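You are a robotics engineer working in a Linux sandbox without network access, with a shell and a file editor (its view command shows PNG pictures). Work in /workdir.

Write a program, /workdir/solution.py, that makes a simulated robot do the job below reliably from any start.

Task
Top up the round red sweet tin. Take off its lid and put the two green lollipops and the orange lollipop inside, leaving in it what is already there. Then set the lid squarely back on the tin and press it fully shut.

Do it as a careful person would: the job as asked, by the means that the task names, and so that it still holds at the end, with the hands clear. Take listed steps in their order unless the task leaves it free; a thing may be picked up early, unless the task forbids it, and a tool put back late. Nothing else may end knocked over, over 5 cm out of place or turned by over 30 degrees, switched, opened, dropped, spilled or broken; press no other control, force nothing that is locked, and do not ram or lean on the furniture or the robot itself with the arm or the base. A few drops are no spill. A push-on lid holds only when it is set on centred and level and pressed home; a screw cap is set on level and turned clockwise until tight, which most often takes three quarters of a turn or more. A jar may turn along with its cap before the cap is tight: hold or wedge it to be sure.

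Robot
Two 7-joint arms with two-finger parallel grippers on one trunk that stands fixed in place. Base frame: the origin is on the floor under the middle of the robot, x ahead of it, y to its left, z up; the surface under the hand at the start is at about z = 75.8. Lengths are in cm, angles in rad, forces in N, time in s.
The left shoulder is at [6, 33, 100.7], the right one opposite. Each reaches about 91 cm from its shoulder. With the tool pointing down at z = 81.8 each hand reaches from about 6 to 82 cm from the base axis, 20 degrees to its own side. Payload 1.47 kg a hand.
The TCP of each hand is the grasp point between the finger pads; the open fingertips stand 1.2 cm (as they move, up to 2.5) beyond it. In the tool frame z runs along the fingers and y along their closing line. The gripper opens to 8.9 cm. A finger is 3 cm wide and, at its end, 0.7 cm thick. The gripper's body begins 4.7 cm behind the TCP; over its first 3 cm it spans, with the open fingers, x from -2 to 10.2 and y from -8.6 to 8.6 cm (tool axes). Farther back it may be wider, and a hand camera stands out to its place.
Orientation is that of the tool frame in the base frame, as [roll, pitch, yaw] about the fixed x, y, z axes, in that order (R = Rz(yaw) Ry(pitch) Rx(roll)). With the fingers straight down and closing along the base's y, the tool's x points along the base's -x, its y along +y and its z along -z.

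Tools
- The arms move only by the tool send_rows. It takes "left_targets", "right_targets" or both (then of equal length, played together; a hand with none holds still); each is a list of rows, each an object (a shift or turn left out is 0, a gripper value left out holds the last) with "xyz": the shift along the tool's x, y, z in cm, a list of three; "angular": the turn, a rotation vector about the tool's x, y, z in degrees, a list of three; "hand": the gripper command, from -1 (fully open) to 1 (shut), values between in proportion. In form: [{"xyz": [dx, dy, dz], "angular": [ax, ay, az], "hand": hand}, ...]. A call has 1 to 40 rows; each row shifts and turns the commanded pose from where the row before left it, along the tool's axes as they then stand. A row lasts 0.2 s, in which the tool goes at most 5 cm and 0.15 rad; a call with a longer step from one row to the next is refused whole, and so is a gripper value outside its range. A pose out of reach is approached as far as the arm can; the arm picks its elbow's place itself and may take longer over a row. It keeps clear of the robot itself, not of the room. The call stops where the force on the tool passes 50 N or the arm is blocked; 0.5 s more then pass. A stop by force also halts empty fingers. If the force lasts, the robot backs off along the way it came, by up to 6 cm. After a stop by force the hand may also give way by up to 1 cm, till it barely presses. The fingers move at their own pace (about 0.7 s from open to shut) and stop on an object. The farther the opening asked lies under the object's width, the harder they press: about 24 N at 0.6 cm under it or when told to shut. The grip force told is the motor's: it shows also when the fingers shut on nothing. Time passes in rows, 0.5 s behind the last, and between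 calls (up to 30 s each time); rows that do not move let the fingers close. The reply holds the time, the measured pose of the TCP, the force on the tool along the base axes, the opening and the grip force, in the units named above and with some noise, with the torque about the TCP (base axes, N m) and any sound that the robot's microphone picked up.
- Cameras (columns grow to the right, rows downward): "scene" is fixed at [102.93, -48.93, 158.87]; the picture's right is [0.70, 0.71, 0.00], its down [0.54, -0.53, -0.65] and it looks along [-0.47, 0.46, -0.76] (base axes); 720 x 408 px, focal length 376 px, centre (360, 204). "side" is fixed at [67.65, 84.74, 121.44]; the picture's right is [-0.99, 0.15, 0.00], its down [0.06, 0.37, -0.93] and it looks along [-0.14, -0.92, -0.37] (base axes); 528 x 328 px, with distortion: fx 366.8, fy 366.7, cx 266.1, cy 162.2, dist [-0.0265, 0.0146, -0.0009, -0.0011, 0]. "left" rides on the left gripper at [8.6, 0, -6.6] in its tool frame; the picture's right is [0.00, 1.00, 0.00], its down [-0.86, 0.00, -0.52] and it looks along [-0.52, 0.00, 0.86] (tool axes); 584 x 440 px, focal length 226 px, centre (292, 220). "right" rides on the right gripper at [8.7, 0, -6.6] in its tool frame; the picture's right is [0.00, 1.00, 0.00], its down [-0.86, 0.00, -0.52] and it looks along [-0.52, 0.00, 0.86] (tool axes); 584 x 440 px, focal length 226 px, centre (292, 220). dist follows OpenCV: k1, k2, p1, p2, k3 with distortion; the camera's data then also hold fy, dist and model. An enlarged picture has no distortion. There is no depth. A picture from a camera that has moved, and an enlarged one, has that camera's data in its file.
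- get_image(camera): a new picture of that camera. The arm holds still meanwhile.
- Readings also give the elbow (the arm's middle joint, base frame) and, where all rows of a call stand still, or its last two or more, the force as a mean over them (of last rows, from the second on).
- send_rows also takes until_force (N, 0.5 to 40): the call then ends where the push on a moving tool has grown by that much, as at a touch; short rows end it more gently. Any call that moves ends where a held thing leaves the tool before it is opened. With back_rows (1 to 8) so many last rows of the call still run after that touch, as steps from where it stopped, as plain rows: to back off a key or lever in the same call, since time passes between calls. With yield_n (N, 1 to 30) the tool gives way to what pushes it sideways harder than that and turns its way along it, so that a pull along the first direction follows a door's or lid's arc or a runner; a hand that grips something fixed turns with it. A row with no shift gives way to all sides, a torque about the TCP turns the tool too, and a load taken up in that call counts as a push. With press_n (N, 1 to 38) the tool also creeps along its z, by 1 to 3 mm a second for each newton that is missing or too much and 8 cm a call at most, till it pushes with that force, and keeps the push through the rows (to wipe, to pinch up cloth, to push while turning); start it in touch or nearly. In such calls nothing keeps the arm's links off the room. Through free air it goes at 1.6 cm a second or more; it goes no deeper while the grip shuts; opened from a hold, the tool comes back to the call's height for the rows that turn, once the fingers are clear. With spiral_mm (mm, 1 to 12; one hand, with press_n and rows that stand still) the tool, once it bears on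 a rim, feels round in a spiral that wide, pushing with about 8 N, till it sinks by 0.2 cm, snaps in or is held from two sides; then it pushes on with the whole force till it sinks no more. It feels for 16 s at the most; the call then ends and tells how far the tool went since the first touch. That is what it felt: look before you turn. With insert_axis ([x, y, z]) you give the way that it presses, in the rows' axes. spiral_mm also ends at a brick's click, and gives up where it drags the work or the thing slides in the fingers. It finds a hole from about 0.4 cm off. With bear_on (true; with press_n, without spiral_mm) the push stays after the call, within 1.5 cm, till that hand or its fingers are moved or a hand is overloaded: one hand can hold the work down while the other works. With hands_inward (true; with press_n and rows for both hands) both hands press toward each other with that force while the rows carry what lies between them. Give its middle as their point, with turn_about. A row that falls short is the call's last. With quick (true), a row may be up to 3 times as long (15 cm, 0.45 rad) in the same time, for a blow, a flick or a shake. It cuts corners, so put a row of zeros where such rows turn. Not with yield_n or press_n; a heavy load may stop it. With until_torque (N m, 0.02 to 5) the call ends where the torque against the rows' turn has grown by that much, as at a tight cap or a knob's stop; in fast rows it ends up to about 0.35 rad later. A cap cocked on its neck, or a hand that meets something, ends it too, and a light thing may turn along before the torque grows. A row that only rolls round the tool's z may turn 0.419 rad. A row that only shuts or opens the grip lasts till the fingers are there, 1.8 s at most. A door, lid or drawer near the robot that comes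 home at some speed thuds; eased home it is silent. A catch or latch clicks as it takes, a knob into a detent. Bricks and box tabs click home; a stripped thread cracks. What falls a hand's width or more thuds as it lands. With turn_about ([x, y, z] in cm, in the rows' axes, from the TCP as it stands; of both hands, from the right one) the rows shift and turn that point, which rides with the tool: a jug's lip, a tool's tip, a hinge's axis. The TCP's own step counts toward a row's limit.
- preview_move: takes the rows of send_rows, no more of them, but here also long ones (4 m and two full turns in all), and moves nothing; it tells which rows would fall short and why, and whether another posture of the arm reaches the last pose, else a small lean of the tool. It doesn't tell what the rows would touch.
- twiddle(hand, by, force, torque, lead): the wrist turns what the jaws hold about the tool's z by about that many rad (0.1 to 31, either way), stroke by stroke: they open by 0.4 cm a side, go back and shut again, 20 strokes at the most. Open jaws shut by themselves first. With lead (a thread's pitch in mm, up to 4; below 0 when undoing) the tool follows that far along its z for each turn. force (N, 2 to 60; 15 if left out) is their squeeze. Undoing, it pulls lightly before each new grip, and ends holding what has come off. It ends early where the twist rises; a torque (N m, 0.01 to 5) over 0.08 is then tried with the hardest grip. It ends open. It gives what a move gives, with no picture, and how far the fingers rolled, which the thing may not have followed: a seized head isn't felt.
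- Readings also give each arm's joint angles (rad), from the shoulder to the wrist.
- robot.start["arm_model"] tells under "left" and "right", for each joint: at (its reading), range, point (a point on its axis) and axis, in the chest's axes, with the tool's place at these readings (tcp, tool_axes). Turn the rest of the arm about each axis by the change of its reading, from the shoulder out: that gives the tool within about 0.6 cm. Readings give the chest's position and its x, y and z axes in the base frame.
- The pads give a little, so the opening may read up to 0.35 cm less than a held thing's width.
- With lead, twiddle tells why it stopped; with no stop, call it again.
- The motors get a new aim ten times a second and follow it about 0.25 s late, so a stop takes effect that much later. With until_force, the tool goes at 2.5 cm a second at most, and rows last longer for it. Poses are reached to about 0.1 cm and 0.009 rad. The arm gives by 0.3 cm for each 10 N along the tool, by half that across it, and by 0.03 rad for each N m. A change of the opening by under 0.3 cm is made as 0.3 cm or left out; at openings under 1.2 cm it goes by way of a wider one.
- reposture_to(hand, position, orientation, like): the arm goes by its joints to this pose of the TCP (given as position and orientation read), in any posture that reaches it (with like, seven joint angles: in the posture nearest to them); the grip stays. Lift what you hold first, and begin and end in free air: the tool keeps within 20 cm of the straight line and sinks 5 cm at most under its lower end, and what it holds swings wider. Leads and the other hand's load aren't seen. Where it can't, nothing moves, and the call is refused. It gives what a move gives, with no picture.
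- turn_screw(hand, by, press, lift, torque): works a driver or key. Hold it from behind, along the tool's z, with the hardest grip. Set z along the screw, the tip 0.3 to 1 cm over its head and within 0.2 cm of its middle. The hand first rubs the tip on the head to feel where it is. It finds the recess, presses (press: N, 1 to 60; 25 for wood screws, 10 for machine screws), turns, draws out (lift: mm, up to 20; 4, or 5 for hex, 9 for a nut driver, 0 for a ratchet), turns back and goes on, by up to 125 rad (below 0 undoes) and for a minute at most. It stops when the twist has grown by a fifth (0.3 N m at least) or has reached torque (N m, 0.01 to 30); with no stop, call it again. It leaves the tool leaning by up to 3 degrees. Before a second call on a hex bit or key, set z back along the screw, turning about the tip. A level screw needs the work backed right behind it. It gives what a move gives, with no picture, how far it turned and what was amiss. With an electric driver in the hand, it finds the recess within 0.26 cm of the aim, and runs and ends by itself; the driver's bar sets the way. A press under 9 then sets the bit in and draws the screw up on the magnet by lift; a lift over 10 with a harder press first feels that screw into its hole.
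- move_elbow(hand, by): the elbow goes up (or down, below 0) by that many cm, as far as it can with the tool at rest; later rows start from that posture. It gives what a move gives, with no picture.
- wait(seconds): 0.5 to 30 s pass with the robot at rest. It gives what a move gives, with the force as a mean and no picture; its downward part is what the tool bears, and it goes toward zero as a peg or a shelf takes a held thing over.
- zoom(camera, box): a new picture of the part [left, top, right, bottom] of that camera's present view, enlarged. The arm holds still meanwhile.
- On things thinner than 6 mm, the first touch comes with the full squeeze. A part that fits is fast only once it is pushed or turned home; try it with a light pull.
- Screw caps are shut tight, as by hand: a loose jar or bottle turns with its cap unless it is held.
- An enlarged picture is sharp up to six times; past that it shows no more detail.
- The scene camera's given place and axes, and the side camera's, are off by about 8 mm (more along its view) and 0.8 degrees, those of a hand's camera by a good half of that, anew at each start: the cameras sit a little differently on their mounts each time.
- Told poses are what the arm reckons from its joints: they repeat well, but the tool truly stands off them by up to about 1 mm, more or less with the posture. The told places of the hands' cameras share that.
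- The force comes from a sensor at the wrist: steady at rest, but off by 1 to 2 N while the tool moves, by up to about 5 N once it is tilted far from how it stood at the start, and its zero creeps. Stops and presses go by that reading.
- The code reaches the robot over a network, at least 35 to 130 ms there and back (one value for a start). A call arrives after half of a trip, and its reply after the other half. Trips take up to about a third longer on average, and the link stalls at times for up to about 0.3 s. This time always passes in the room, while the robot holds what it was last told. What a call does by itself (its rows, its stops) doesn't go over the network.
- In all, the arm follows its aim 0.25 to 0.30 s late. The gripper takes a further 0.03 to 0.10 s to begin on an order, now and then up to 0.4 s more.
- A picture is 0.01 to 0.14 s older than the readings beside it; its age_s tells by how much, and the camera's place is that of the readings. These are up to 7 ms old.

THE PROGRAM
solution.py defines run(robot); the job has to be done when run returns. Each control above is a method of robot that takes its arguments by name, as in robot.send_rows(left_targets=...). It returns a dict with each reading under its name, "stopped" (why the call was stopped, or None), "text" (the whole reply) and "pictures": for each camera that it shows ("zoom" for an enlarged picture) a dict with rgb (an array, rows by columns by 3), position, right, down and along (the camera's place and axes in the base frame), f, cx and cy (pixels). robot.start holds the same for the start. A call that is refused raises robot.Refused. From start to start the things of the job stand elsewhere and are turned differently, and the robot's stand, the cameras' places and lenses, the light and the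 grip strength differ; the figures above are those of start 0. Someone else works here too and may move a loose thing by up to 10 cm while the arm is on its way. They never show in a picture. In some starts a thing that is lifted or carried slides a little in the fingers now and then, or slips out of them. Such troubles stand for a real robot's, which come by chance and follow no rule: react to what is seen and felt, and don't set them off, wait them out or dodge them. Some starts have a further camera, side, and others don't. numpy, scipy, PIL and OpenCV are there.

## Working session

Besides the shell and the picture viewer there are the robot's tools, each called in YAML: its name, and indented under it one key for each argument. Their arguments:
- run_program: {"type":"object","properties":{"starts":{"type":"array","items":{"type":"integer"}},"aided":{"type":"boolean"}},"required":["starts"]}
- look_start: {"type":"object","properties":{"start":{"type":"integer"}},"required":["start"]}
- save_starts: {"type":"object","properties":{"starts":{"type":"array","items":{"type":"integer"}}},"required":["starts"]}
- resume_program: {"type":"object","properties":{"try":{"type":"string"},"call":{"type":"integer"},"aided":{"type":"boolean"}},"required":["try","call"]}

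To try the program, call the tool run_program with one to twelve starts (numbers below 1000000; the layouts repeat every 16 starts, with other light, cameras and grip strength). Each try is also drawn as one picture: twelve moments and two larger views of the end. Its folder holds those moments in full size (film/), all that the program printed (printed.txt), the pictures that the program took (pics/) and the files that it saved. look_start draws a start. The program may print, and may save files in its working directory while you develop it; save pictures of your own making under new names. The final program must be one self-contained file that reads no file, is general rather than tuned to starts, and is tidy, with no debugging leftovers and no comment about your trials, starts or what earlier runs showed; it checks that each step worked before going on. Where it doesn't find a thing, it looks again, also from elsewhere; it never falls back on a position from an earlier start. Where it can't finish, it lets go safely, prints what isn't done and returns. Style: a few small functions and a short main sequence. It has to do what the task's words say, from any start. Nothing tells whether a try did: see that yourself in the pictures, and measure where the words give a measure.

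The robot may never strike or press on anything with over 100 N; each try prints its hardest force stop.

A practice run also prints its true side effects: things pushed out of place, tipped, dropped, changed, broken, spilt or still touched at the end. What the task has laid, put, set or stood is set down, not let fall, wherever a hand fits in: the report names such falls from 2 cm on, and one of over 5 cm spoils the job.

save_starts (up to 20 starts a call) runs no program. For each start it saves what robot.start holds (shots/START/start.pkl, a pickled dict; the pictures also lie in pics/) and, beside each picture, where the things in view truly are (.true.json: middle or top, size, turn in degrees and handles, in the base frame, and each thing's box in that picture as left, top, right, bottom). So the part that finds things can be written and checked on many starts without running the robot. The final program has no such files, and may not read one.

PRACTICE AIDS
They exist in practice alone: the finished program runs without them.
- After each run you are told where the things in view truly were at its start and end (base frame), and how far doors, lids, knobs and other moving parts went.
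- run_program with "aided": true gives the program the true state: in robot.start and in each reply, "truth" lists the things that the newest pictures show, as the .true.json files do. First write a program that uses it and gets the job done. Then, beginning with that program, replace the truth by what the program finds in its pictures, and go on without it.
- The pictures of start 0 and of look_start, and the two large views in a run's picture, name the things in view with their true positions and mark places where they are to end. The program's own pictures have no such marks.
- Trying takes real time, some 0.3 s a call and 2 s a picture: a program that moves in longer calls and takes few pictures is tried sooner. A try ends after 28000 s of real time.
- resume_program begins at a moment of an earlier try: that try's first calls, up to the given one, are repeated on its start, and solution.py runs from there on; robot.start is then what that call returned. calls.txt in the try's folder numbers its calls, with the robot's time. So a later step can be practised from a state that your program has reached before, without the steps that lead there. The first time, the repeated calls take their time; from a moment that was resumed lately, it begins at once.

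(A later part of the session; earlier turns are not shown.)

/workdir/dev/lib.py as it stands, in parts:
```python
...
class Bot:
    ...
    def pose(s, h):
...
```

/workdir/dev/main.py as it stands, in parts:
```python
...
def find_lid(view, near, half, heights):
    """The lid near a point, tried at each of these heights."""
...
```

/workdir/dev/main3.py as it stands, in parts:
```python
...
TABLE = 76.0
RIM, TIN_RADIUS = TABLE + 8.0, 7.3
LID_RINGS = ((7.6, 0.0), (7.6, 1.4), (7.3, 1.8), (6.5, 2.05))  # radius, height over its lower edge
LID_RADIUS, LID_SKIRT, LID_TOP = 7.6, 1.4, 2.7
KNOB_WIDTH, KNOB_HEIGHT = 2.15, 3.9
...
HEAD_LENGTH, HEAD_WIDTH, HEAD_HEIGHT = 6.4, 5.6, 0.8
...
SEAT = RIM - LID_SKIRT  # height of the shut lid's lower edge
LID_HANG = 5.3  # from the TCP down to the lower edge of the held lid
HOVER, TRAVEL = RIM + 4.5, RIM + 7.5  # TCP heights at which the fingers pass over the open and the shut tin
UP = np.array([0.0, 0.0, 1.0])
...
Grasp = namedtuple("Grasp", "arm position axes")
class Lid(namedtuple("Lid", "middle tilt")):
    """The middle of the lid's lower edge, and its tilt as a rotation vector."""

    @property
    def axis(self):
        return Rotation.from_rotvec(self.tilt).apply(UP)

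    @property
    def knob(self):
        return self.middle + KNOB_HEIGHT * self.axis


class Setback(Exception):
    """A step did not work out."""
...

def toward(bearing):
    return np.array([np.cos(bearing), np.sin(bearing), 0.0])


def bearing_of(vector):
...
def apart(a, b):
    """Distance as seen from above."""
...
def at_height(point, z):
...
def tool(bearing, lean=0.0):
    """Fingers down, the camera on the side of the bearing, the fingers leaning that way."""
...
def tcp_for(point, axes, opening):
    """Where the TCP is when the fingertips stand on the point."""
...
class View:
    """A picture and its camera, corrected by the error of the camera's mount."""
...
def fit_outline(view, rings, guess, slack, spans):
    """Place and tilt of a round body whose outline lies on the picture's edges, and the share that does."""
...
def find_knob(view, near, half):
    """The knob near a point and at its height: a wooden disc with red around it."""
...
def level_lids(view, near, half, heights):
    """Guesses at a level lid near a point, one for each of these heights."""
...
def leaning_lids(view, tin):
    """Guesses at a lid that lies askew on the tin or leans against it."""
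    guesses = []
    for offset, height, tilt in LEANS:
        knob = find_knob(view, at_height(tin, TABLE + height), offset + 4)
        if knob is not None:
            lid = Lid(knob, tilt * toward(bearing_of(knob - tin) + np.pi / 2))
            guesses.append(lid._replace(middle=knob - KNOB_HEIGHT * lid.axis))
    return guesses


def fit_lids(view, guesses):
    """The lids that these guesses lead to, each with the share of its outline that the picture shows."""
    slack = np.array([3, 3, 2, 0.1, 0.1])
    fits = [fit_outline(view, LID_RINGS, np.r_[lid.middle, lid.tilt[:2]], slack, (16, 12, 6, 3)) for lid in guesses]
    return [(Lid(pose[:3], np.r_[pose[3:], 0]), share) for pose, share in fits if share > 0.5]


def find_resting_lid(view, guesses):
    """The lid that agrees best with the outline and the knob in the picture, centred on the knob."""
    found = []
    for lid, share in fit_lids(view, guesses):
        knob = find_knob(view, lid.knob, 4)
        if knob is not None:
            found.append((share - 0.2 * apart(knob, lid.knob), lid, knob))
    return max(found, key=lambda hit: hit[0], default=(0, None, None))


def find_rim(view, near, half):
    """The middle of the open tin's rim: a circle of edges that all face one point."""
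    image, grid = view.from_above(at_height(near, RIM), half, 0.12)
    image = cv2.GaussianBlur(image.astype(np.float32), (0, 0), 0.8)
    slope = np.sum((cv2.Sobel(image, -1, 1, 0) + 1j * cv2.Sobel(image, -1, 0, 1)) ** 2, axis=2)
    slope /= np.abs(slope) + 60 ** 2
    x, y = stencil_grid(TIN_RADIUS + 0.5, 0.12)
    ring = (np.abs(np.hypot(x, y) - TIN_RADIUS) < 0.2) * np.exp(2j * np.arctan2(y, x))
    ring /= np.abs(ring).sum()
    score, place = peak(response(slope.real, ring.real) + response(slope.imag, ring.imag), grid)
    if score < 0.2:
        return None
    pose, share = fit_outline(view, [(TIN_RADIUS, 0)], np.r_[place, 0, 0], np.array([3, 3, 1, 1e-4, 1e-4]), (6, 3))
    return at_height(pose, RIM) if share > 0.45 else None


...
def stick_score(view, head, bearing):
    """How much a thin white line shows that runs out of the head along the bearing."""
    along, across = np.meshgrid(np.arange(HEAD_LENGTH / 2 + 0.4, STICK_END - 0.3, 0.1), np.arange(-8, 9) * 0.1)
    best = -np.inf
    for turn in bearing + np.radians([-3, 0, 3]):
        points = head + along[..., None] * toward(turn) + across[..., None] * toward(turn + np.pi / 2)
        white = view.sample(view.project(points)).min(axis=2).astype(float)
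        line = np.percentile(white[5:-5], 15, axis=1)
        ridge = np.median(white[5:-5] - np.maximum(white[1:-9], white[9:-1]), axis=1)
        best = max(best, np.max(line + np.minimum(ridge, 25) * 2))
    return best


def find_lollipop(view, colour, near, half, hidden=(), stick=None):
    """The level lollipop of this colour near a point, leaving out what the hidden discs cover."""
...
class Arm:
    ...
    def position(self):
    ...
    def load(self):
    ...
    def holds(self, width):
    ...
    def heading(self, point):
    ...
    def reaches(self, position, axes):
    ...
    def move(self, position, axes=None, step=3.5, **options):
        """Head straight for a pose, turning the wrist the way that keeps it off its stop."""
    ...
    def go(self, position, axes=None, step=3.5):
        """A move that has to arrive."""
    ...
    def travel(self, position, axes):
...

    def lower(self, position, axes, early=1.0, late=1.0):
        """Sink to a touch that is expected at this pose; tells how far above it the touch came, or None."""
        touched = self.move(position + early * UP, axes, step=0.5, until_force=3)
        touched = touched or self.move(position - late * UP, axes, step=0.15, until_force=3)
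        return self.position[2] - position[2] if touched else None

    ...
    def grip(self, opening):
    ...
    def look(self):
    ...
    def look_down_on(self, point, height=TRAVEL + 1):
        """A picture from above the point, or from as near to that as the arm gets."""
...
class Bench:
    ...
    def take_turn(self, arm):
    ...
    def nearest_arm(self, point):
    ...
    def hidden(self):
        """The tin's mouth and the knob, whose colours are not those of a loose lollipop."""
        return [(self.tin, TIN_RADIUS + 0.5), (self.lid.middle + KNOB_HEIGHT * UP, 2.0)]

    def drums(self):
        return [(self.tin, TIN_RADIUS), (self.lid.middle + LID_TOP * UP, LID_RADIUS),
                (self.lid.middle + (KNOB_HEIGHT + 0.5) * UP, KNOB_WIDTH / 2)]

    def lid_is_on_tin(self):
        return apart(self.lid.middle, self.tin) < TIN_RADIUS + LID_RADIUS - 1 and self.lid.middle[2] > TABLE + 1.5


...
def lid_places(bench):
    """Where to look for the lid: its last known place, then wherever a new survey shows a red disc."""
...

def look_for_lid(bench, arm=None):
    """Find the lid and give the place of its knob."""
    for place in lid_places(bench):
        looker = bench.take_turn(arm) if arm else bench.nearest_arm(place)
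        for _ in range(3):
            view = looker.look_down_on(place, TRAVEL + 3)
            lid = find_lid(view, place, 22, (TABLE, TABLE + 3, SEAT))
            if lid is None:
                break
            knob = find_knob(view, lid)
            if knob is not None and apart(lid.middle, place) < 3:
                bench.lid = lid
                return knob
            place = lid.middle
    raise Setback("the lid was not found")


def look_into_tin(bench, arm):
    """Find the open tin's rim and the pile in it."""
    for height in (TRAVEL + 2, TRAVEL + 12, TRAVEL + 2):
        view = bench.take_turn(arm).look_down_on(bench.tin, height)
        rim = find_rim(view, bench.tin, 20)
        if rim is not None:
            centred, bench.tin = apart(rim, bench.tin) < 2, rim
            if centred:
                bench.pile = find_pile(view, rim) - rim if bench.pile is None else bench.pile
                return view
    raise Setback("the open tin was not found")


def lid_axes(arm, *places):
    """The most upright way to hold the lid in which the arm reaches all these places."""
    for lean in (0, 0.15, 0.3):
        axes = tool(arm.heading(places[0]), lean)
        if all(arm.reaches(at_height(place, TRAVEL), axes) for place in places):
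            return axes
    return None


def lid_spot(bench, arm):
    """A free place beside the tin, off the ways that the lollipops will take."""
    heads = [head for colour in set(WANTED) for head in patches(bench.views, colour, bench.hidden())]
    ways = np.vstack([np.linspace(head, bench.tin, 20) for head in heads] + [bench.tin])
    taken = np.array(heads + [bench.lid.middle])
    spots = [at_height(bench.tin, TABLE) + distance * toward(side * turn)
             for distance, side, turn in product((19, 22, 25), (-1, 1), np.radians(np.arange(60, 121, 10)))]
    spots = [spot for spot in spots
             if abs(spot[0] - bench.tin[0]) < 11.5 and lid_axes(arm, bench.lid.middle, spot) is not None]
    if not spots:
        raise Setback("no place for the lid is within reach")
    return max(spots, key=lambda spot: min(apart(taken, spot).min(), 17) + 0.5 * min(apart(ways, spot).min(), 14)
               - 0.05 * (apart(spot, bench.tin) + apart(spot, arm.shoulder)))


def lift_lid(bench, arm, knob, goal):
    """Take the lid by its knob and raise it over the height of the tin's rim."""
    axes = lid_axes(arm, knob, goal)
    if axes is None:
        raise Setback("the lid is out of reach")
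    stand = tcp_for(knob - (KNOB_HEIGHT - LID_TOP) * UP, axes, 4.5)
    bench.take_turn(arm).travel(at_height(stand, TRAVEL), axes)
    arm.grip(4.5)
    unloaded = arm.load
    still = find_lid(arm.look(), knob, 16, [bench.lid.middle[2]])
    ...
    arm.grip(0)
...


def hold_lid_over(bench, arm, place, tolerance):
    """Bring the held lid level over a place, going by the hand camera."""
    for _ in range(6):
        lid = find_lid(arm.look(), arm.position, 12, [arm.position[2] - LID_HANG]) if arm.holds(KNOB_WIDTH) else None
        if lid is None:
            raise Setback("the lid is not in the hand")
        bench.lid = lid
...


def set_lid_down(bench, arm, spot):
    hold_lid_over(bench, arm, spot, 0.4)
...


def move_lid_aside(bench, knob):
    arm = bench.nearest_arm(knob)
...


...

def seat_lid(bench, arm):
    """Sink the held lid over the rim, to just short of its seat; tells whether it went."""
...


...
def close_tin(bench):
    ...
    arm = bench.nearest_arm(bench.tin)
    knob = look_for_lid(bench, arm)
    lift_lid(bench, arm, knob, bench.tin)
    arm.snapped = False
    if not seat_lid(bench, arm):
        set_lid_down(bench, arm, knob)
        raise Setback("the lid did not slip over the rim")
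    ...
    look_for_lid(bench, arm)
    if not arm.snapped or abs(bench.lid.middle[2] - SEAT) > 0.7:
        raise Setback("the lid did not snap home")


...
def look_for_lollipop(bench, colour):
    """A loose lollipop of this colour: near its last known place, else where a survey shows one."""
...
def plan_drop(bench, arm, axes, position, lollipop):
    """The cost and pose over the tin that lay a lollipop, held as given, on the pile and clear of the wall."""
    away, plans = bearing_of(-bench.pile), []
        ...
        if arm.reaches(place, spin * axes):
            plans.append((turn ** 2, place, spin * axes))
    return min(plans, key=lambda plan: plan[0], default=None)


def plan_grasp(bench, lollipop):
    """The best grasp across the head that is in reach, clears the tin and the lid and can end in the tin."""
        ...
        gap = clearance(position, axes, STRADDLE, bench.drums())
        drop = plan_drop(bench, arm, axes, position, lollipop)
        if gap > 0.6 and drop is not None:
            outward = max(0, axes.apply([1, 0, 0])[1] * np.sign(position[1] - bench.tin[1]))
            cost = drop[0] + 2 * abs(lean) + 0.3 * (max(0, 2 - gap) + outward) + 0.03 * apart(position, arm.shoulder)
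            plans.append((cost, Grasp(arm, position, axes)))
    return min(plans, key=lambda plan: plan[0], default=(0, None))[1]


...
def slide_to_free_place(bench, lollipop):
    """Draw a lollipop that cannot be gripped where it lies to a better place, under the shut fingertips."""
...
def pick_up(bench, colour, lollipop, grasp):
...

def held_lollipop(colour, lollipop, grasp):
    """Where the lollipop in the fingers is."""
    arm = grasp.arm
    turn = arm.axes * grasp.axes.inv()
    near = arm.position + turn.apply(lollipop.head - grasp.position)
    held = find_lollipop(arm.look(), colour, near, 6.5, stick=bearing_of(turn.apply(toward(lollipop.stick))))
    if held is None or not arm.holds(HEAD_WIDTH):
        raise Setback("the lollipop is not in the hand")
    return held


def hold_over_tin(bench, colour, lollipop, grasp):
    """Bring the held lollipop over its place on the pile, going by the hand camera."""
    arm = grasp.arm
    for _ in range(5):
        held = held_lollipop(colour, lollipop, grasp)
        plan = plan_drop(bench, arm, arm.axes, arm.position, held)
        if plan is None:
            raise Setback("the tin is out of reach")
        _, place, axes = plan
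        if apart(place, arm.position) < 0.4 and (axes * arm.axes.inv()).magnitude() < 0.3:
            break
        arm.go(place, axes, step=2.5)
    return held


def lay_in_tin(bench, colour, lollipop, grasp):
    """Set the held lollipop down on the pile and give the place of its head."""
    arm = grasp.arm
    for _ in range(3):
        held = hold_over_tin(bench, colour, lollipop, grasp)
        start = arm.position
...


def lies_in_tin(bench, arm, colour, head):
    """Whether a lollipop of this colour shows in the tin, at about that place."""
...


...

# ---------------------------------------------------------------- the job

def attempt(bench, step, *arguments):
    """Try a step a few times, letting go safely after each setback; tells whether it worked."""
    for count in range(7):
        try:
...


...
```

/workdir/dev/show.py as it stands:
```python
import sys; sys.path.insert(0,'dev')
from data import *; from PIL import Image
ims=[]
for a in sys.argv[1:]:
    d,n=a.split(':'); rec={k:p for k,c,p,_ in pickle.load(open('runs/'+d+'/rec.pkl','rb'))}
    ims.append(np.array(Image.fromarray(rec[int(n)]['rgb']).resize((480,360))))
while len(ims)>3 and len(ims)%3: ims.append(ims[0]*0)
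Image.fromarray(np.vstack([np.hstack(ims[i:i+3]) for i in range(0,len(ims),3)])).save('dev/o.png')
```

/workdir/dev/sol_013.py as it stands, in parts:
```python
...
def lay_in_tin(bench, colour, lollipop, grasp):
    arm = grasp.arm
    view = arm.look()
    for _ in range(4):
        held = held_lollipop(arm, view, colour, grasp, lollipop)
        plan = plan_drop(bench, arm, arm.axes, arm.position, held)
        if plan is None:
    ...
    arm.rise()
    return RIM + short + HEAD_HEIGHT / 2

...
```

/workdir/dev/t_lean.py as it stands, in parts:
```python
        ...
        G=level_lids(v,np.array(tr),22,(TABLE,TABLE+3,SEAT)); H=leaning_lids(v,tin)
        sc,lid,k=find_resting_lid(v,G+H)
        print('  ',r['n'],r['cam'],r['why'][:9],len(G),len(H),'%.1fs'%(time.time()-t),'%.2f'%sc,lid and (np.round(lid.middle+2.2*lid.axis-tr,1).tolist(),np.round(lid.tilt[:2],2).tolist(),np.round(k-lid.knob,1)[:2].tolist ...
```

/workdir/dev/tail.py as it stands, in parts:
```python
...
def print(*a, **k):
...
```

View /workdir/dev/o.png

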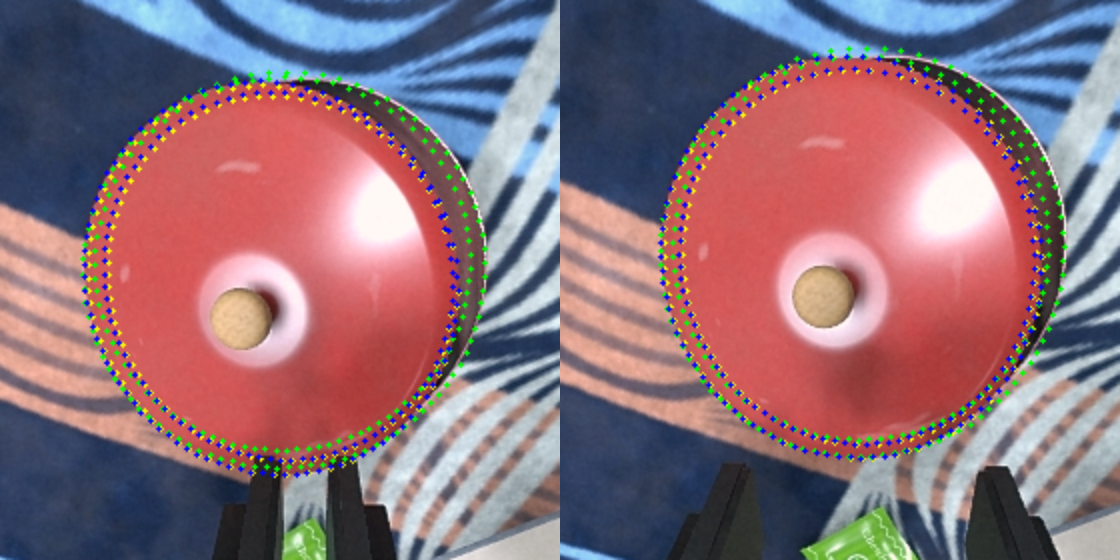

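```bash
cd /workdir; grep -A400 "^9[0-9] pic" runs/022_start15124/log.txt | cut -c1-150 | grep -v "travel\|sweep" | sed -n '1,62p'; grep -A22 "^176 " runs/022_start15124/log.txt | cut -c1-150| grep -v travel
```

```text
91 pic left look_down_on<look_for_lollipop
   = find_lollipop ([50.33, 33.6, 76.4], -1.31)
92 grip<look_for_lollipop l [57.26, 25.16, 92.51] Fz 0.0 w 8.88  
94 pic left look_down_on<look_for_lollipop
   = find_lollipop ([50.33, 33.6, 76.4], -1.31)
96 grip<pick_up l [50.37, 33.63, 88.4] Fz -0.4 w 7.41  
97 pic left pick_up<put_in
   = find_lollipop ([50.33, 33.6, 76.4], -1.31)
98 lower<pick_up l [50.35, 33.67, 79.13] Fz -0.3 w 7.41  
99 lower<pick_up l [50.4, 33.65, 77.77] Fz 0.4 w 7.41 TOUCH 
100 _g<pick_up l [50.23, 33.56, 78.27] Fz -0.3 w 7.41  
101 grip<pick_up l [50.23, 33.56, 78.27] Fz -0.2 w 5.63  
102 _g<pick_up l [50.24, 33.62, 87.27] Fz -0.1 w 5.63  
103 pic left held_lollipop<held_lollipop
   = find_lollipop ([50.14, 33.62, 85.51], -1.31)
   = inhand along -0.03 across -0.10
104 _g<hold_over_tin l [64.76, 5.66, 87.22] Fz -0.3 w 5.63  
105 pic left held_lollipop<held_lollipop
   = find_lollipop ([64.55, 5.65, 85.46], -2.77)
   = inhand along 0.19 across -0.07
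106 lower<lay_in_tin l [64.75, 5.6, 86.68] Fz -0.3 w 5.63  
107 lower<lay_in_tin l [64.81, 5.58, 82.6] Fz 1.3 w 5.59 TOUCH 
108 grip<lay_in_tin l [64.77, 5.61, 82.56] Fz -0.2 w 6.6  
   = lay_in_tin [64.55, 5.65, 80.84]
111 pic left look_down_on<look_into_tin
   = find_rim [62.94, 5.09, 84.0]
   = find_lollipop ([64.74, 5.59, 80.84], -2.78)
   = patches ([76.6, 26.4, 76.4], [50.2, 33.6, 76.4])
112 grip<look_for_lollipop l [57.64, 7.65, 93.61] Fz -0.2 w 8.88  
114 pic left look_down_on<look_for_lollipop
   = find_lollipop ([63.5, 24.1, 76.4], 2.78)
115 grip<look_for_lollipop l [70.56, 26.98, 92.53] Fz -0.3 w 8.88  
117 pic left look_down_on<look_for_lollipop
   = find_lollipop ([63.3, 24.1, 76.4], 2.78)
119 grip<pick_up l [63.37, 24.08, 88.57] Fz -0.4 w 7.41  
120 pic left pick_up<put_in
   = find_lollipop ([63.3, 24.1, 76.4], 2.78)
121 lower<pick_up l [63.29, 24.09, 78.9] Fz -0.3 w 7.41  
122 lower<pick_up l [63.33, 24.07, 77.77] Fz 0.3 w 7.41 TOUCH 
123 _g<pick_up l [63.22, 24.16, 78.26] Fz -0.3 w 7.41  
124 grip<pick_up l [63.29, 24.13, 78.28] Fz 0.0 w 5.59  
125 _g<pick_up l [63.3, 24.08, 87.3] Fz -0.3 w 5.59  
126 pic left held_lollipop<held_lollipop
   = find_lollipop ([63.39, 23.99, 85.54], 2.77)
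   = inhand along -0.13 across 0.06
127 _g<hold_over_tin l [64.64, 5.37, 87.25] Fz -0.3 w 5.59  
128 pic left held_lollipop<held_lollipop
   = find_lollipop ([65.83, 5.77, 85.49], -3.03)
   = inhand along -1.24 across -0.27
129 _g<hold_over_tin l [63.47, 4.89, 87.21] Fz -0.4 w 5.59  
130 pic left held_lollipop<held_lollipop
   = find_lollipop ([65.86, 5.29, 85.45], -3.03)
   = inhand along -2.43 across -0.13
131 _g<hold_over_tin l [62.36, 4.91, 87.32] Fz 0.0 w 5.59  
132 pic left held_lollipop<held_lollipop
   = find_lollipop ([65.66, 5.31, 85.56], -3.03)
   = inhand along -3.32 across -0.04
133 _g<hold_over_tin l [61.44, 4.9, 87.27] Fz -0.1 w 5.59  
134 pic left held_lollipop<held_lollipop
   = find_lollipop ([64.93, 5.3, 85.51], -3.03)
   = inhand along -3.52 across -0.01
135 lower<lay_in_tin l [61.44, 4.83, 86.66] Fz 0.1 w 5.59  
176 pic left sweep<survey
178 pic left sweep<survey
180 pic left sweep<survey
182 pic scene look_for_lollipop<put_in
   = patches ()
184 pic left look_down_on<look_into_tin
   = find_rim [62.96, 5.09, 84.0]
   = find_lollipop ([64.96, 5.79, 81.5], -2.93)
   = patches ([56.6, -36.0, 76.4], [57.0, -30.0, 76.4])
186 grip<look_for_lollipop r [42.06, -34.02, 106.07] Fz 0.1 w 8.88  
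188 pic right look_down_on<look_for_lollipop
   = find_lollipop ([56.7, -36.3, 76.4], 1.05)
190 grip<pick_up r [56.76, -36.33, 88.51] Fz 0.0 w 7.41  
191 pic right pick_up<put_in
   = find_lollipop ([56.7, -36.3, 76.4], 1.05)
192 lower<pick_up r [56.69, -36.34, 79.03] Fz 0.1 w 7.41  
```

```bash
cd /workdir; python3 dev/show.py 022_start15124:126 022_start15124:128 022_start15124:130 022_start15124:132 022_start15124:134 022_start15124:184
```

```text
(no output)
```

View /workdir/dev/o.png

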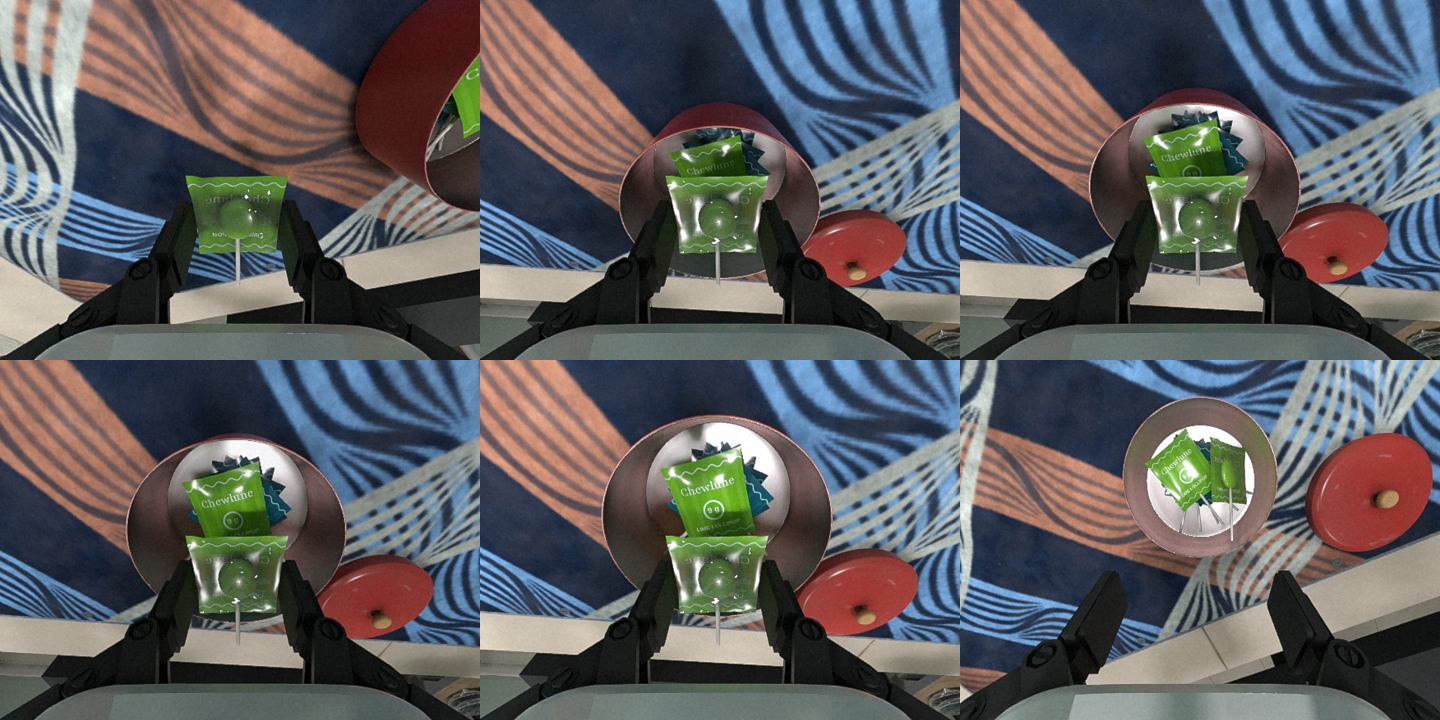

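```bash
cd /workdir; python3 - <<'EOF'
import glob,re,numpy as np
rows=[]
for d in sorted(glob.glob('runs/0*_start*')):
    try: L=open(d+'/log.txt').read().splitlines()
    except: continue
    cur=[]
    for l in L:
        if 'grip<pick_up' in l and cur: rows.append((d,cur)); cur=[]
        m=re.search(r'inhand along (\S+) across (\S+)',l)
        if m: cur.append((float(m[1]),float(m[2])))
    if cur: rows.append((d,cur))
print(len(rows))
for d,c in rows:
    if max(abs(x[0]) for x in c)>0.55 or max(abs(x[1]) for x in c)>0.4: print(d,c)
print()
for d in sorted(glob.glob('runs/0*_start*')):
    try: L=open(d+'/log.txt').read().splitlines()
    except: continue
    for i,l in enumerate(L):
        if ('left the tool' in l and 'Setback' not in l): print(d[5:],l[:90])
        elif 'Setback' in l and 'left the tool' not in l and '022' not in d: print(d[5:],l[:90])
EOF
```

```text
131
runs/022_start15124 [(-0.13, 0.06), (-1.24, -0.27), (-2.43, -0.13), (-3.32, -0.04), (-3.52, -0.01), (-3.43, -0.12), (-3.42, -0.05)]

011_start0 136 travel<look_down_on r [63.26, -4.98, 88.8] Fz -0.1 w 3.35 stopped in row 2 (right hand
012_start17 136 travel<look_down_on r [63.15, -0.1, 89.24] Fz -0.7 w 3.29 stopped in row 2 (right hand
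012_start18 >>> Setback: the lollipop would not slide
012_start18 >>> Setback: the lollipop would not slide
012_start18 >>> Setback: the lollipop would not slide
012_start18 >>> Setback: the lollipop would not slide
012_start18 >>> Setback: the lollipop would not slide
012_start18 >>> Setback: the lollipop would not slide
012_start18 >>> Setback: the lollipop would not slide
012_start18 >>> Setback: the lollipop would not slide
012_start18 >>> Setback: the lollipop would not slide
012_start18 >>> Setback: the lollipop would not slide
012_start18 >>> Setback: the lollipop would not slide
012_start18 >>> Setback: the lollipop would not slide
012_start19 >>> Setback: the lollipop would not slide
012_start19 >>> Setback: the lollipop would not slide
012_start19 >>> Setback: the lollipop would not slide
012_start19 >>> Setback: the lollipop would not slide
012_start19 >>> Setback: the lollipop would not slide
012_start19 >>> Setback: the lollipop would not slide
012_start19 >>> Setback: the lollipop would not slide
012_start19 >>> Setback: the lollipop would not slide
012_start19 >>> Setback: the lollipop would not slide
012_start19 >>> Setback: the lollipop would not slide
012_start19 >>> Setback: the lollipop would not slide
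012_start19 >>> Setback: the lollipop would not slide
012_start19 664 travel<look_down_on l [67.99, 4.92, 89.64] Fz -0.2 w 3.33 stopped in row 2 (left hand)
012_start22 132 travel<look_down_on l [52.91, 10.16, 90.06] Fz 0.1 w 3.35 stopped in row 2 (left hand)
012_start25 >>> Setback: the fingers did not get down beside the lollipop
012_start26 76 pick_up<put_in l [80.82, 23.94, 87.71] Fz 0.1 w 3.48 stopped in row 7 (left hand): the 
012_start26 >>> Setback: the lollipop is not in the hand
012_start26 151 travel<look_down_on r [63.14, -5.01, 89.81] Fz -0.5 w 3.32 stopped in row 2 (right han
012_start27 >>> Setback: the lollipop was missed
012_start27 >>> Setback: the lid did not slip over the rim
012_start27 203 travel<look_down_on r [63.16, -0.01, 89.6] Fz -0.2 w 3.43 stopped in row 2 (right hand
012_start29 >>> Setback: the lollipop would not slide
012_start29 >>> Setback: the lollipop would not slide
012_start29 >>> Setback: the lollipop would not slide
012_start29 >>> Setback: the lollipop would not slide
012_start29 >>> Setback: the lollipop would not slide
012_start29 >>> Setback: the lollipop would not slide
012_start29 >>> Setback: the lollipop would not slide
013_start29 >>> Setback: the lollipop was missed
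013_start32 >>> Setback: the lollipop was missed
013_start36 >>> Setback: the fingers did not get down beside the lollipop
014_start30 111 rise<_run r [58.19, -5.19, 88.97] Fz -0.2 w 4.49 stopped in row 3 (right hand): the he
014_start31 114 rise<_run l [58.24, 5.15, 87.6] Fz 0.9 w 4.45 stopped in row 2 (left hand): the held t
014_start33 114 rise<_run r [63.19, -0.06, 88.79] Fz 0.1 w 4.44 stopped in row 3 (right hand): the hel
014_start34 110 rise<_run r [53.18, -10.03, 89.43] Fz 0.1 w 4.53 stopped in row 2 (right hand): the he
015_start41 >>> Setback: the lid was not found
015_start41 >>> Setback: the lid was not found
015_start41 >>> Setback: the lid was not found
015_start41 >>> Setback: the lid was not found
015_start42 95 pick_up<put_in r [47.91, -2.46, 85.64] Fz 0.3 w 0.0 stopped in row 5 (right hand): the 
015_start42 131 lift_lid<close_tin r [53.66, -21.4, 83.83] Fz -0.1 w 0.0 stopped in row 7 (right hand)
015_start46 >>> Setback: the lollipop was missed
015_start50 85 pick_up<put_in l [44.43, 29.13, 85.71] Fz 0.2 w 0.0 stopped in row 6 (left hand): the h
021_start325 >>> Setback: the lollipop is not in the hand
021_start325 89 pick_up<put_in l [45.65, 8.64, 85.68] Fz -0.1 w 0.0 stopped in row 6 (left hand): the h
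021_start325 >>> Setback: the lollipop was missed
021_start325 150 hold_over_tin<lay_in_tin r [60.56, -7.6, 86.96] Fz 0.0 w 0.0 stopped in row 21 (right 
021_start325 221 lift_lid<close_tin r [67.66, -16.36, 84.24] Fz 0.1 w 0.0 stopped in row 1 (right hand)
021_start325 238 lift_lid<close_tin r [67.66, -16.33, 91.3] Fz -0.1 w 0.0 stopped in row 5 (right hand)
021_start58 >>> Setback: the lollipop was missed
021_start59 >>> Setback: the lollipop was missed
022_start11920 137 _g<hold_over_tin r [70.65, -26.59, 87.3] Fz 0.0 w 0.0 stopped in row 5 (right hand): t
022_start13842 62 _g<pick_up l [73.97, 11.67, 86.82] Fz -0.3 w 0.0 stopped in row 6 (left hand): the held
```

```bash
cd /workdir; python3 - <<'EOF'
s=open('dev/main3.py').read()
def rep(a,b,n=1):
    global s
    assert s.count(a)==n,(a,s.count(a)); s=s.replace(a,b)
def cut(a,b,new):
    global s
    i=s.index(a); j=s.index(b,i); s=s[:i]+new+s[j:]
cut('def fit_lids(','def find_rim(','''def fit_lids(view, guesses):
    """The lids that these guesses lead to, each behind the share of its outline that the picture shows."""
    fits = [fit_outline(view, LID_RINGS, np.r_[lid.middle, lid.tilt[:2]], np.array([3, 3, 2, 0.1, 0.1]), spans)
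            for lid in guesses for spans in ((16, 12, 6, 3), (8, 6, 3))]
    return [(share, Lid(pose[:3], np.r_[pose[3:], 0])) for pose, share in fits if share > 0.5]


def find_resting_lid(view, guesses):
    """The score of the lid that agrees best with outline and knob, and that lid, centred on its knob."""
    found = []
    for share, lid in fit_lids(view, guesses):
        knob = find_knob(view, lid.knob, 4)
        if knob is not None:
            tilt = lid.tilt * (np.linalg.norm(lid.tilt) > 0.12)
            found.append((share - 0.2 * apart(knob, lid.knob), Lid.under(knob, tilt)))
    return best(found)


''')
rep('''    @property
    def axis(self):''','''    @classmethod
    def under(cls, knob, tilt):
        return cls(knob - Rotation.from_rotvec(tilt).apply(KNOB_HEIGHT * UP), tilt)

    @property
    def axis(self):''')
rep('''            lid = Lid(knob, tilt * toward(bearing_of(knob - tin) + np.pi / 2))
            guesses.append(lid._replace(middle=knob - KNOB_HEIGHT * lid.axis))
''','''            guesses.append(Lid.under(knob, tilt * toward(bearing_of(knob - tin) + np.pi / 2)))
''')
rep('''def toward(bearing):''','''def best(choices):
    """The pair (score, thing) with the highest score; (0, None) where there is none."""
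    return max(choices, key=lambda choice: choice[0], default=(0, None))


def toward(bearing):''')
rep('''    best = -np.inf
''','''    score = -np.inf
''')
rep('''        best = max(best, np.max(line + np.minimum(ridge, 25) * 2))
    return best
''','''        score = max(score, np.max(line + np.minimum(ridge, 25) * 2))
    return score
''')
rep('''    def lower(self, position, axes, early=1.0, late=1.0):
        """Sink to a touch that is expected at this pose; tells how far above it the touch came, or None."""
        touched = self.move(position + early * UP, axes, step=0.5, until_force=3)
        touched = touched or self.move(position - late * UP, axes, step=0.15, until_force=3)
''','''    def lower(self, position, axes, early=1.0, late=1.0, up=UP):
        """Sink to a touch that is expected at this pose; tells how far above it the touch came, or None."""
        touched = self.move(position + early * up, axes, step=0.5, until_force=3)
        touched = touched or self.move(position - late * up, axes, step=0.15, until_force=3)
''')
rep("(self.lid.middle + KNOB_HEIGHT * UP, 2.0)]","(self.lid.knob, 2.0)]")
rep("(self.lid.middle + (KNOB_HEIGHT + 0.5) * UP, KNOB_WIDTH / 2)]","(self.lid.knob + 0.5 * UP, KNOB_WIDTH / 2)]")
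rep("< TIN_RADIUS + LID_RADIUS - 1 and","< TIN_RADIUS + LID_RADIUS + 0.5 and")
cut('def look_for_lid(','def look_into_tin(','''def look_for_lid(bench, arm=None):
    """Find the lid, from straight above its knob."""
    for place in lid_places(bench):
        looker, found = bench.take_turn(arm) if arm else bench.nearest_arm(place), []
        for height in (TRAVEL + 3, TRAVEL + 1, TRAVEL + 7):
            view = looker.look_down_on(place, height)
            guesses = level_lids(view, place, 22, (TABLE, TABLE + 3, SEAT))
            score, lid = find_resting_lid(view, guesses + ([] if bench.tin is None else leaning_lids(view, bench.tin)))
            if lid is None:
                break
            found.append((score, lid))
            if apart(lid.knob, place) < 3 and score > 0.55:
                break
            place = lid.knob
        if found:
            bench.lid = best(found)[1]
            return
    raise Setback("the lid was not found")


''')
cut('def lid_axes(','def lid_spot(','''def lid_axes(arm, lid, goal):
    """The most upright way to hold the level lid in which the arm reaches the lid as it lies, and the goal."""
    for lean in (0, 0.15, 0.3, 0.45):
        axes = tool(arm.heading(lid.knob), lean)
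        if (all(arm.reaches(at_height(place, TRAVEL), axes) for place in (lid.knob, goal))
                and arm.reaches(at_height(lid.knob + 3.5 * lid.axis, TRAVEL), Rotation.from_rotvec(lid.tilt) * axes)):
            return axes
    return None


''')
rep("lid_axes(arm, bench.lid.middle, spot) is not None]","lid_axes(arm, bench.lid, spot) is not None]")
cut('def lift_lid(','def hold_lid_over(','''def lift_lid(bench, arm, goal):
    """Take the lid by its knob, along its axis, and raise it level over the height of the tin's rim."""
    lid, upright = bench.lid, lid_axes(arm, bench.lid, goal)
    if upright is None:
        raise Setback("the lid is out of reach")
    tilt = Rotation.from_rotvec(lid.tilt)
    stand, axes = lid.middle + tilt.apply(tcp_for(LID_TOP * UP, upright, 4.5)), tilt * upright
    bench.take_turn(arm).travel(at_height(stand + 2 * lid.axis, TRAVEL), axes)
    arm.grip(4.5)
    unloaded = arm.load
    if find_knob(arm.look(), lid.knob, 0.6) is None:
        raise Setback("the lid is no longer where it was seen")
    if arm.lower(stand, axes, early=2.0, late=2.0, up=lid.axis) is None:
        raise Setback("the fingers did not meet the lid")
    arm.go(stand + ((arm.position - stand) @ lid.axis + 0.3) * lid.axis, axes)
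    arm.grip(0)
    if not arm.holds(KNOB_WIDTH):
        raise Setback("the knob was missed")
    arm.go(arm.position + 2.5 * UP, step=0.4)
    if arm.load - unloaded > 3.5:
        raise Setback("the tin came up with the lid")
    arm.go(at_height(arm.position, RIM + 2 + LID_HANG), upright, step=1.5)


''')
rep('''        lid = find_lid(arm.look(), arm.position, 12, [arm.position[2] - LID_HANG]) if arm.holds(KNOB_WIDTH) else None
        if lid is None:
''','''        view = arm.look()
        _, lid = best(fit_lids(view, level_lids(view, arm.position, 12, [arm.position[2] - LID_HANG])))
        if lid is None or not arm.holds(KNOB_WIDTH):
''')
cut('def move_lid_aside(','def seat_lid(','''def move_lid_aside(bench):
    arm = bench.nearest_arm(bench.lid.knob)
    spot = lid_spot(bench, arm)
    lift_lid(bench, arm, spot)
    set_lid_down(bench, arm, spot)
    look_for_lid(bench)
    if bench.lid_is_on_tin():
        raise Setback("the lid is still on the tin")


def open_tin(bench):
    look_for_lid(bench)
    if bench.tin is None or bench.lid_is_seated():
        bench.tin = at_height(bench.lid.middle, RIM)
    if bench.lid_is_on_tin():
        move_lid_aside(bench)
    look_into_tin(bench, bench.nearest_arm(bench.tin))


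''')
rep('''    def lid_is_on_tin(self):''','''    def lid_is_seated(self):
        return abs(self.lid.middle[2] - SEAT) < 0.7 and not self.lid.tilt.any()

    def lid_is_on_tin(self):''')
rep('''    knob = look_for_lid(bench, arm)
    lift_lid(bench, arm, knob, bench.tin)
''','''    look_for_lid(bench, arm)
    spot = bench.lid.middle
    lift_lid(bench, arm, bench.tin)
''')
rep("set_lid_down(bench, arm, knob)","set_lid_down(bench, arm, spot)")
rep("if not arm.snapped or abs(bench.lid.middle[2] - SEAT) > 0.7:","if not (arm.snapped and bench.lid_is_seated()):")
cut('def held_lollipop(','def lies_in_tin(','''def held_lollipop(colour, lollipop, grasp):
    """Where the lollipop in the fingers is, seen over the place that it was taken from."""
    arm = grasp.arm
    near = arm.position + lollipop.head - grasp.position
    held = find_lollipop(arm.look(), colour, near, 6.5, stick=lollipop.stick)
    if not arm.holds(HEAD_WIDTH):
        raise Setback("the lollipop is not in the hand")
    return held or lollipop._replace(head=near)


def lay_in_tin(bench, colour, lollipop, grasp):
    """Set the held lollipop down on the pile and give the place of its head."""
    arm, start = grasp.arm, grasp.arm.position
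    for _ in range(3):
        held = held_lollipop(colour, lollipop, grasp)
        _, drop = plan_drop(bench, arm, arm.axes, arm.position, held)
        if drop is None:
            raise Setback("the tin is out of reach")
        arm.go(drop.position, drop.axes, step=2.5)
        short = arm.lower(drop.position - (1.5 - HEAD_HEIGHT / 2) * UP, drop.axes, early=0.5, late=RIM - TABLE - 1.5)
        if not arm.holds(HEAD_WIDTH):
            raise Setback("the lollipop is not in the hand")
        if short is not None and short < -HEAD_HEIGHT:
            arm.grip(HEAD_WIDTH + 1)
            return at_height(bench.tin, RIM + short + HEAD_HEIGHT / 2)
        look_into_tin(bench, arm)
        arm.go(start, grasp.axes, step=2.5)
    raise Setback("the lollipop did not get down onto the pile")


''')
rep('''    """The cost and pose over the tin that lay a lollipop, held as given, on the pile and clear of the wall."""''',
    '''    """The score and pose over the tin that lay a lollipop, held as given, on the pile and clear of the wall."""''')
rep('''            plans.append((turn ** 2, place, spin * axes))
    return min(plans, key=lambda plan: plan[0], default=None)
''','''            plans.append((-turn ** 2, Grasp(arm, place, spin * axes)))
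    return best(plans)
''')
rep('''        drop = plan_drop(bench, arm, axes, position, lollipop)
        if gap''','''        score, drop = plan_drop(bench, arm, axes, position, lollipop)
        if gap''')
rep('''            cost = drop[0] + 2 * abs(lean) + 0.3 * (max(0, 2 - gap) + outward) + 0.03 * apart(position, arm.shoulder)
            plans.append((cost, Grasp(arm, position, axes)))
    return min(plans, key=lambda plan: plan[0], default=(0, None))[1]
''','''            score -= 2 * abs(lean) + 0.3 * (max(0, 2 - gap) + outward) + 0.03 * apart(position, arm.shoulder)
            plans.append((score, Grasp(arm, position, axes)))
    return best(plans)[1]
''')
cut('def lies_in_tin(','# ---------------------------------------------------------------- the job','''def lies_in_tin(bench, arm, colour, height):
    """Whether a lollipop of this colour shows in the tin, at about that height."""
    view = look_into_tin(bench, arm)
    return find_lollipop(view, colour, at_height(bench.tin, height), TIN_RADIUS) is not None


def prepare_grasp(bench, colour, lollipop):
    """The lollipop and a grasp on it; where there is none, or it has failed there twice, it is slid first."""
    if plan_grasp(bench, lollipop) is None or sum(apart(place, lollipop.head) < 0.5 for place in bench.grasps) > 1:
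        slide_to_free_place(bench, lollipop)
        lollipop = look_for_lollipop(bench, colour)
    grasp = lollipop and plan_grasp(bench, lollipop)
    if not grasp:
        raise Setback("the lollipop did not slide to where it can be gripped")
    return lollipop, grasp


def put_in(bench, colour):
    lollipop = look_for_lollipop(bench, colour)
    if lollipop is None:
        if colour in bench.fallen_in and lies_in_tin(bench, bench.nearest_arm(bench.tin), colour, RIM - 2.5):
            return bench.fallen_in.remove(colour)
        look_for_lid(bench)
        move_lid_aside(bench)
        raise Setback(f"no loose {colour} lollipop was found")
    lollipop, grasp = prepare_grasp(bench, colour, lollipop)
    pick_up(bench, colour, lollipop, grasp)
    try:
        if not lies_in_tin(bench, grasp.arm, colour, lay_in_tin(bench, colour, lollipop, grasp)):
            raise Setback("the lollipop is not seen in the tin")
    except Setback:
        bench.fallen_in += [colour] * int(apart(grasp.arm.position, bench.tin) < 2 * TIN_RADIUS)
        raise
    bench.sought = []


''')
rep('''on the pile and give the place of its head."""''','''on the pile and give the height of its head."""''')
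rep("return at_height(bench.tin, RIM + short + HEAD_HEIGHT / 2)","return RIM + short + HEAD_HEIGHT / 2")
rep("for count in range(7):","for count in range(10):")
open('dev/main.py','w').write(s)
EOF
cat > dev/r2.py <<'EOF'
"""replay of the lid search on recorded pictures"""
import sys; sys.path.insert(0,'dev')
from data import *; import cv2, main as m
rng=np.random.default_rng(1); hard=len(sys.argv)>2; E={}
def note(k,err,extra,tag): E.setdefault(k,[]).append((err,extra,tag))
for d in sorted(glob.glob('runs/'+sys.argv[1]+'_*')):
    tin=None; last=None
    for r in load(d):
        res=r['res']; p=r['pic']
        if res.get('find_rim'): tin=np.array(res['find_rim'])
        if not res.get('find_lid'): continue
        if hard:
            g=np.exp(rng.uniform(-0.12,0.12,3)+rng.uniform(-0.35,0.3)); x=cv2.GaussianBlur(p['rgb']*g,(0,0),rng.uniform(0.3,1.3))+rng.normal(0,rng.uniform(0,5),p['rgb'].shape)
            p=dict(p,rgb=np.clip(x,0,255).astype(np.uint8))
        v=m.View(p,r['mount']); tag=(d[5:],r['n']); c=np.array(res['find_lid'][0])
        if res.get('find_knob'):
            k=np.array(res['find_knob'])
            if tin is None: tin=m.at_height(c,84)
            sc,lid=m.find_resting_lid(v,m.level_lids(v,c,22,(76,79,82.6))+m.leaning_lids(v,tin)); last=lid
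            note('knob',9 if lid is None else m.apart(lid.knob,k),sc,tag)
            if lid: note('z',abs(lid.middle[2]-(76 if c[2]<79 else 82.6)),sc,tag); note('tilt',np.linalg.norm(lid.tilt),sc,tag); note('mid',m.apart(lid.middle,c),0,tag)
        elif 'lift_lid' in r['why'] and last:
            k=m.find_knob(v,last.knob,3); note('still',9 if k is None else m.apart(k,last.knob),0,tag)
            note('still2',m.find_knob(v,last.knob,.6) is None,0,tag)
        elif 'hold_lid' in r['why']:
            sc,lid=m.best(m.fit_lids(v,m.level_lids(v,c,12,[c[2]+rng.uniform(-.4,.4)])))
            note('held',9 if lid is None else m.apart(lid.middle,c),sc,tag)
            if lid: note('held tilt',np.linalg.norm(lid.tilt-np.array(res['find_lid'][1])),sc,tag)
for k,L in E.items():
    e=np.array([x[0] for x in L],float); w=sorted(L,key=lambda x:-x[0])[:2]
    print('%-9s'%k,len(L),'err',np.percentile(e,[50,90,99,100]).round(2),'score',np.percentile([x[1] for x in L],[0,2,50]).round(2),[x[2] for x in w])
EOF
(python3 dev/r2.py '021' > dev/a.txt &  python3 dev/r2.py '01[35]' hard > dev/b.txt & sed -i 's/main3/main/; s/sc,lid,k=/sc,lid=/; s/,np.round(k-lid.knob,1)\[:2\].tolist()//' dev/t_lean.py; python3 dev/t_lean.py | head -6; wait); cat dev/a.txt dev/b.txt
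```

```text
20966 (53.1, 12.5, 85.7)
   36 left look_down 3 3 1.5s 0.77 ([0.2, -0.1, 0.1], [-0.19, -0.0])
   39 left lift_lid< 3 3 1.4s 0.80 ([0.1, -0.1, 0.0], [-0.19, -0.01])
   42 left look_down 3 3 1.0s 0.84 ([0.1, -0.1, -0.0], [-0.19, -0.01])
   45 left lift_lid< 3 3 1.3s 0.82 ([0.1, -0.1, 0.0], [-0.2, -0.01])
   51 left look_down 3 3 1.0s 0.81 ([0.1, -0.0, -0.0], [-0.19, -0.01])
knob      64 err [0.03 0.05 0.07 0.08] score [0.72 0.73 0.85] [('021_start56', 111), ('021_start57', 113)]
z         64 err [0.17 0.24 0.27 0.27] score [0.72 0.73 0.85] [('021_start55', 107), ('021_start55', 111)]
tilt      64 err [0.   0.   0.13 0.14] score [0.72 0.73 0.85] [('021_start58', 124), ('021_start58', 128)]
mid       64 err [0.05 0.11 0.61 0.63] score [0. 0. 0.] [('021_start58', 124), ('021_start58', 38)]
still     26 err [0.1  0.18 0.23 0.24] score [0. 0. 0.] [('021_start58', 22), ('021_start350', 22)]
still2    26 err [0. 0. 0. 0.] score [0. 0. 0.] [('021_start325', 22), ('021_start325', 215)]
held      56 err [0.01 0.01 0.03 0.03] score [0.73 0.74 0.84] [('021_start59', 29), ('021_start57', 31)]
held tilt 56 err [0.   0.01 0.03 0.06] score [0.73 0.74 0.84] [('021_start59', 29), ('021_start41', 29)]
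knob      117 err [0.03 0.07 0.15 9.  ] score [0.   0.71 0.85] [('013_start31', 106), ('015_start44', 37)]
z         116 err [0.16 0.26 0.37 0.38] score [0.7  0.72 0.85] [('015_start43', 111), ('015_start43', 38)]
tilt      116 err [0. 0. 0. 0.] score [0.7  0.72 0.85] [('013_start18', 19), ('013_start18', 37)]
mid       116 err [0.04 0.09 0.13 0.16] score [0. 0. 0.] [('015_start40', 19), ('013_start33', 134)]
still     47 err [0.1  0.14 0.2  0.2 ] score [0. 0. 0.] [('013_start29', 22), ('015_start44', 22)]
still2    47 err [0. 0. 0. 0.] score [0. 0. 0.] [('013_start18', 22), ('013_start18', 124)]
```

```bash
cd /workdir; python3 - <<'EOF'
s=open('dev/main.py').read()
a='''    if find_knob(arm.look(), lid.knob, 0.6) is None:
'''
assert a in s
s=s.replace(a,'''    still = find_knob(arm.look(), lid.knob, 3)
    if still is None or apart(still, lid.knob) > 1:
''')
open('dev/main.py','w').write(s)
EOF
grep -A3 -E "^(38|124|128) pic" runs/021_start58/log.txt | cut -c1-100; python3 dev/show.py 021_start58:38 021_start58:124 013_start31:106
```

```text
38 pic right look_down_on<look_for_lid
   = find_lid ([53.57, -21.2, 75.76], [-0.11, -0.06, 0.0])
   = find_knob [53.62, -21.3, 79.66]
39 travel<look_down_on r [57.66, -7.45, 93.42] Fz 0.2 w 3.32  
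--
124 pic right look_down_on<look_for_lid
   = find_lid ([53.53, -21.18, 75.81], [-0.13, -0.07, 0.0])
   = find_knob [53.58, -21.28, 79.71]
125 travel<look_down_on r [57.58, -7.57, 93.46] Fz 0.0 w 8.87  
--
128 pic right look_down_on<look_for_lid
   = find_lid ([53.55, -21.19, 75.79], [-0.09, -0.09, 0.0])
   = find_knob [53.6, -21.24, 79.69]
129 travel<lift_lid r [53.74, -21.22, 91.62] Fz 0.4 w 8.87  
```

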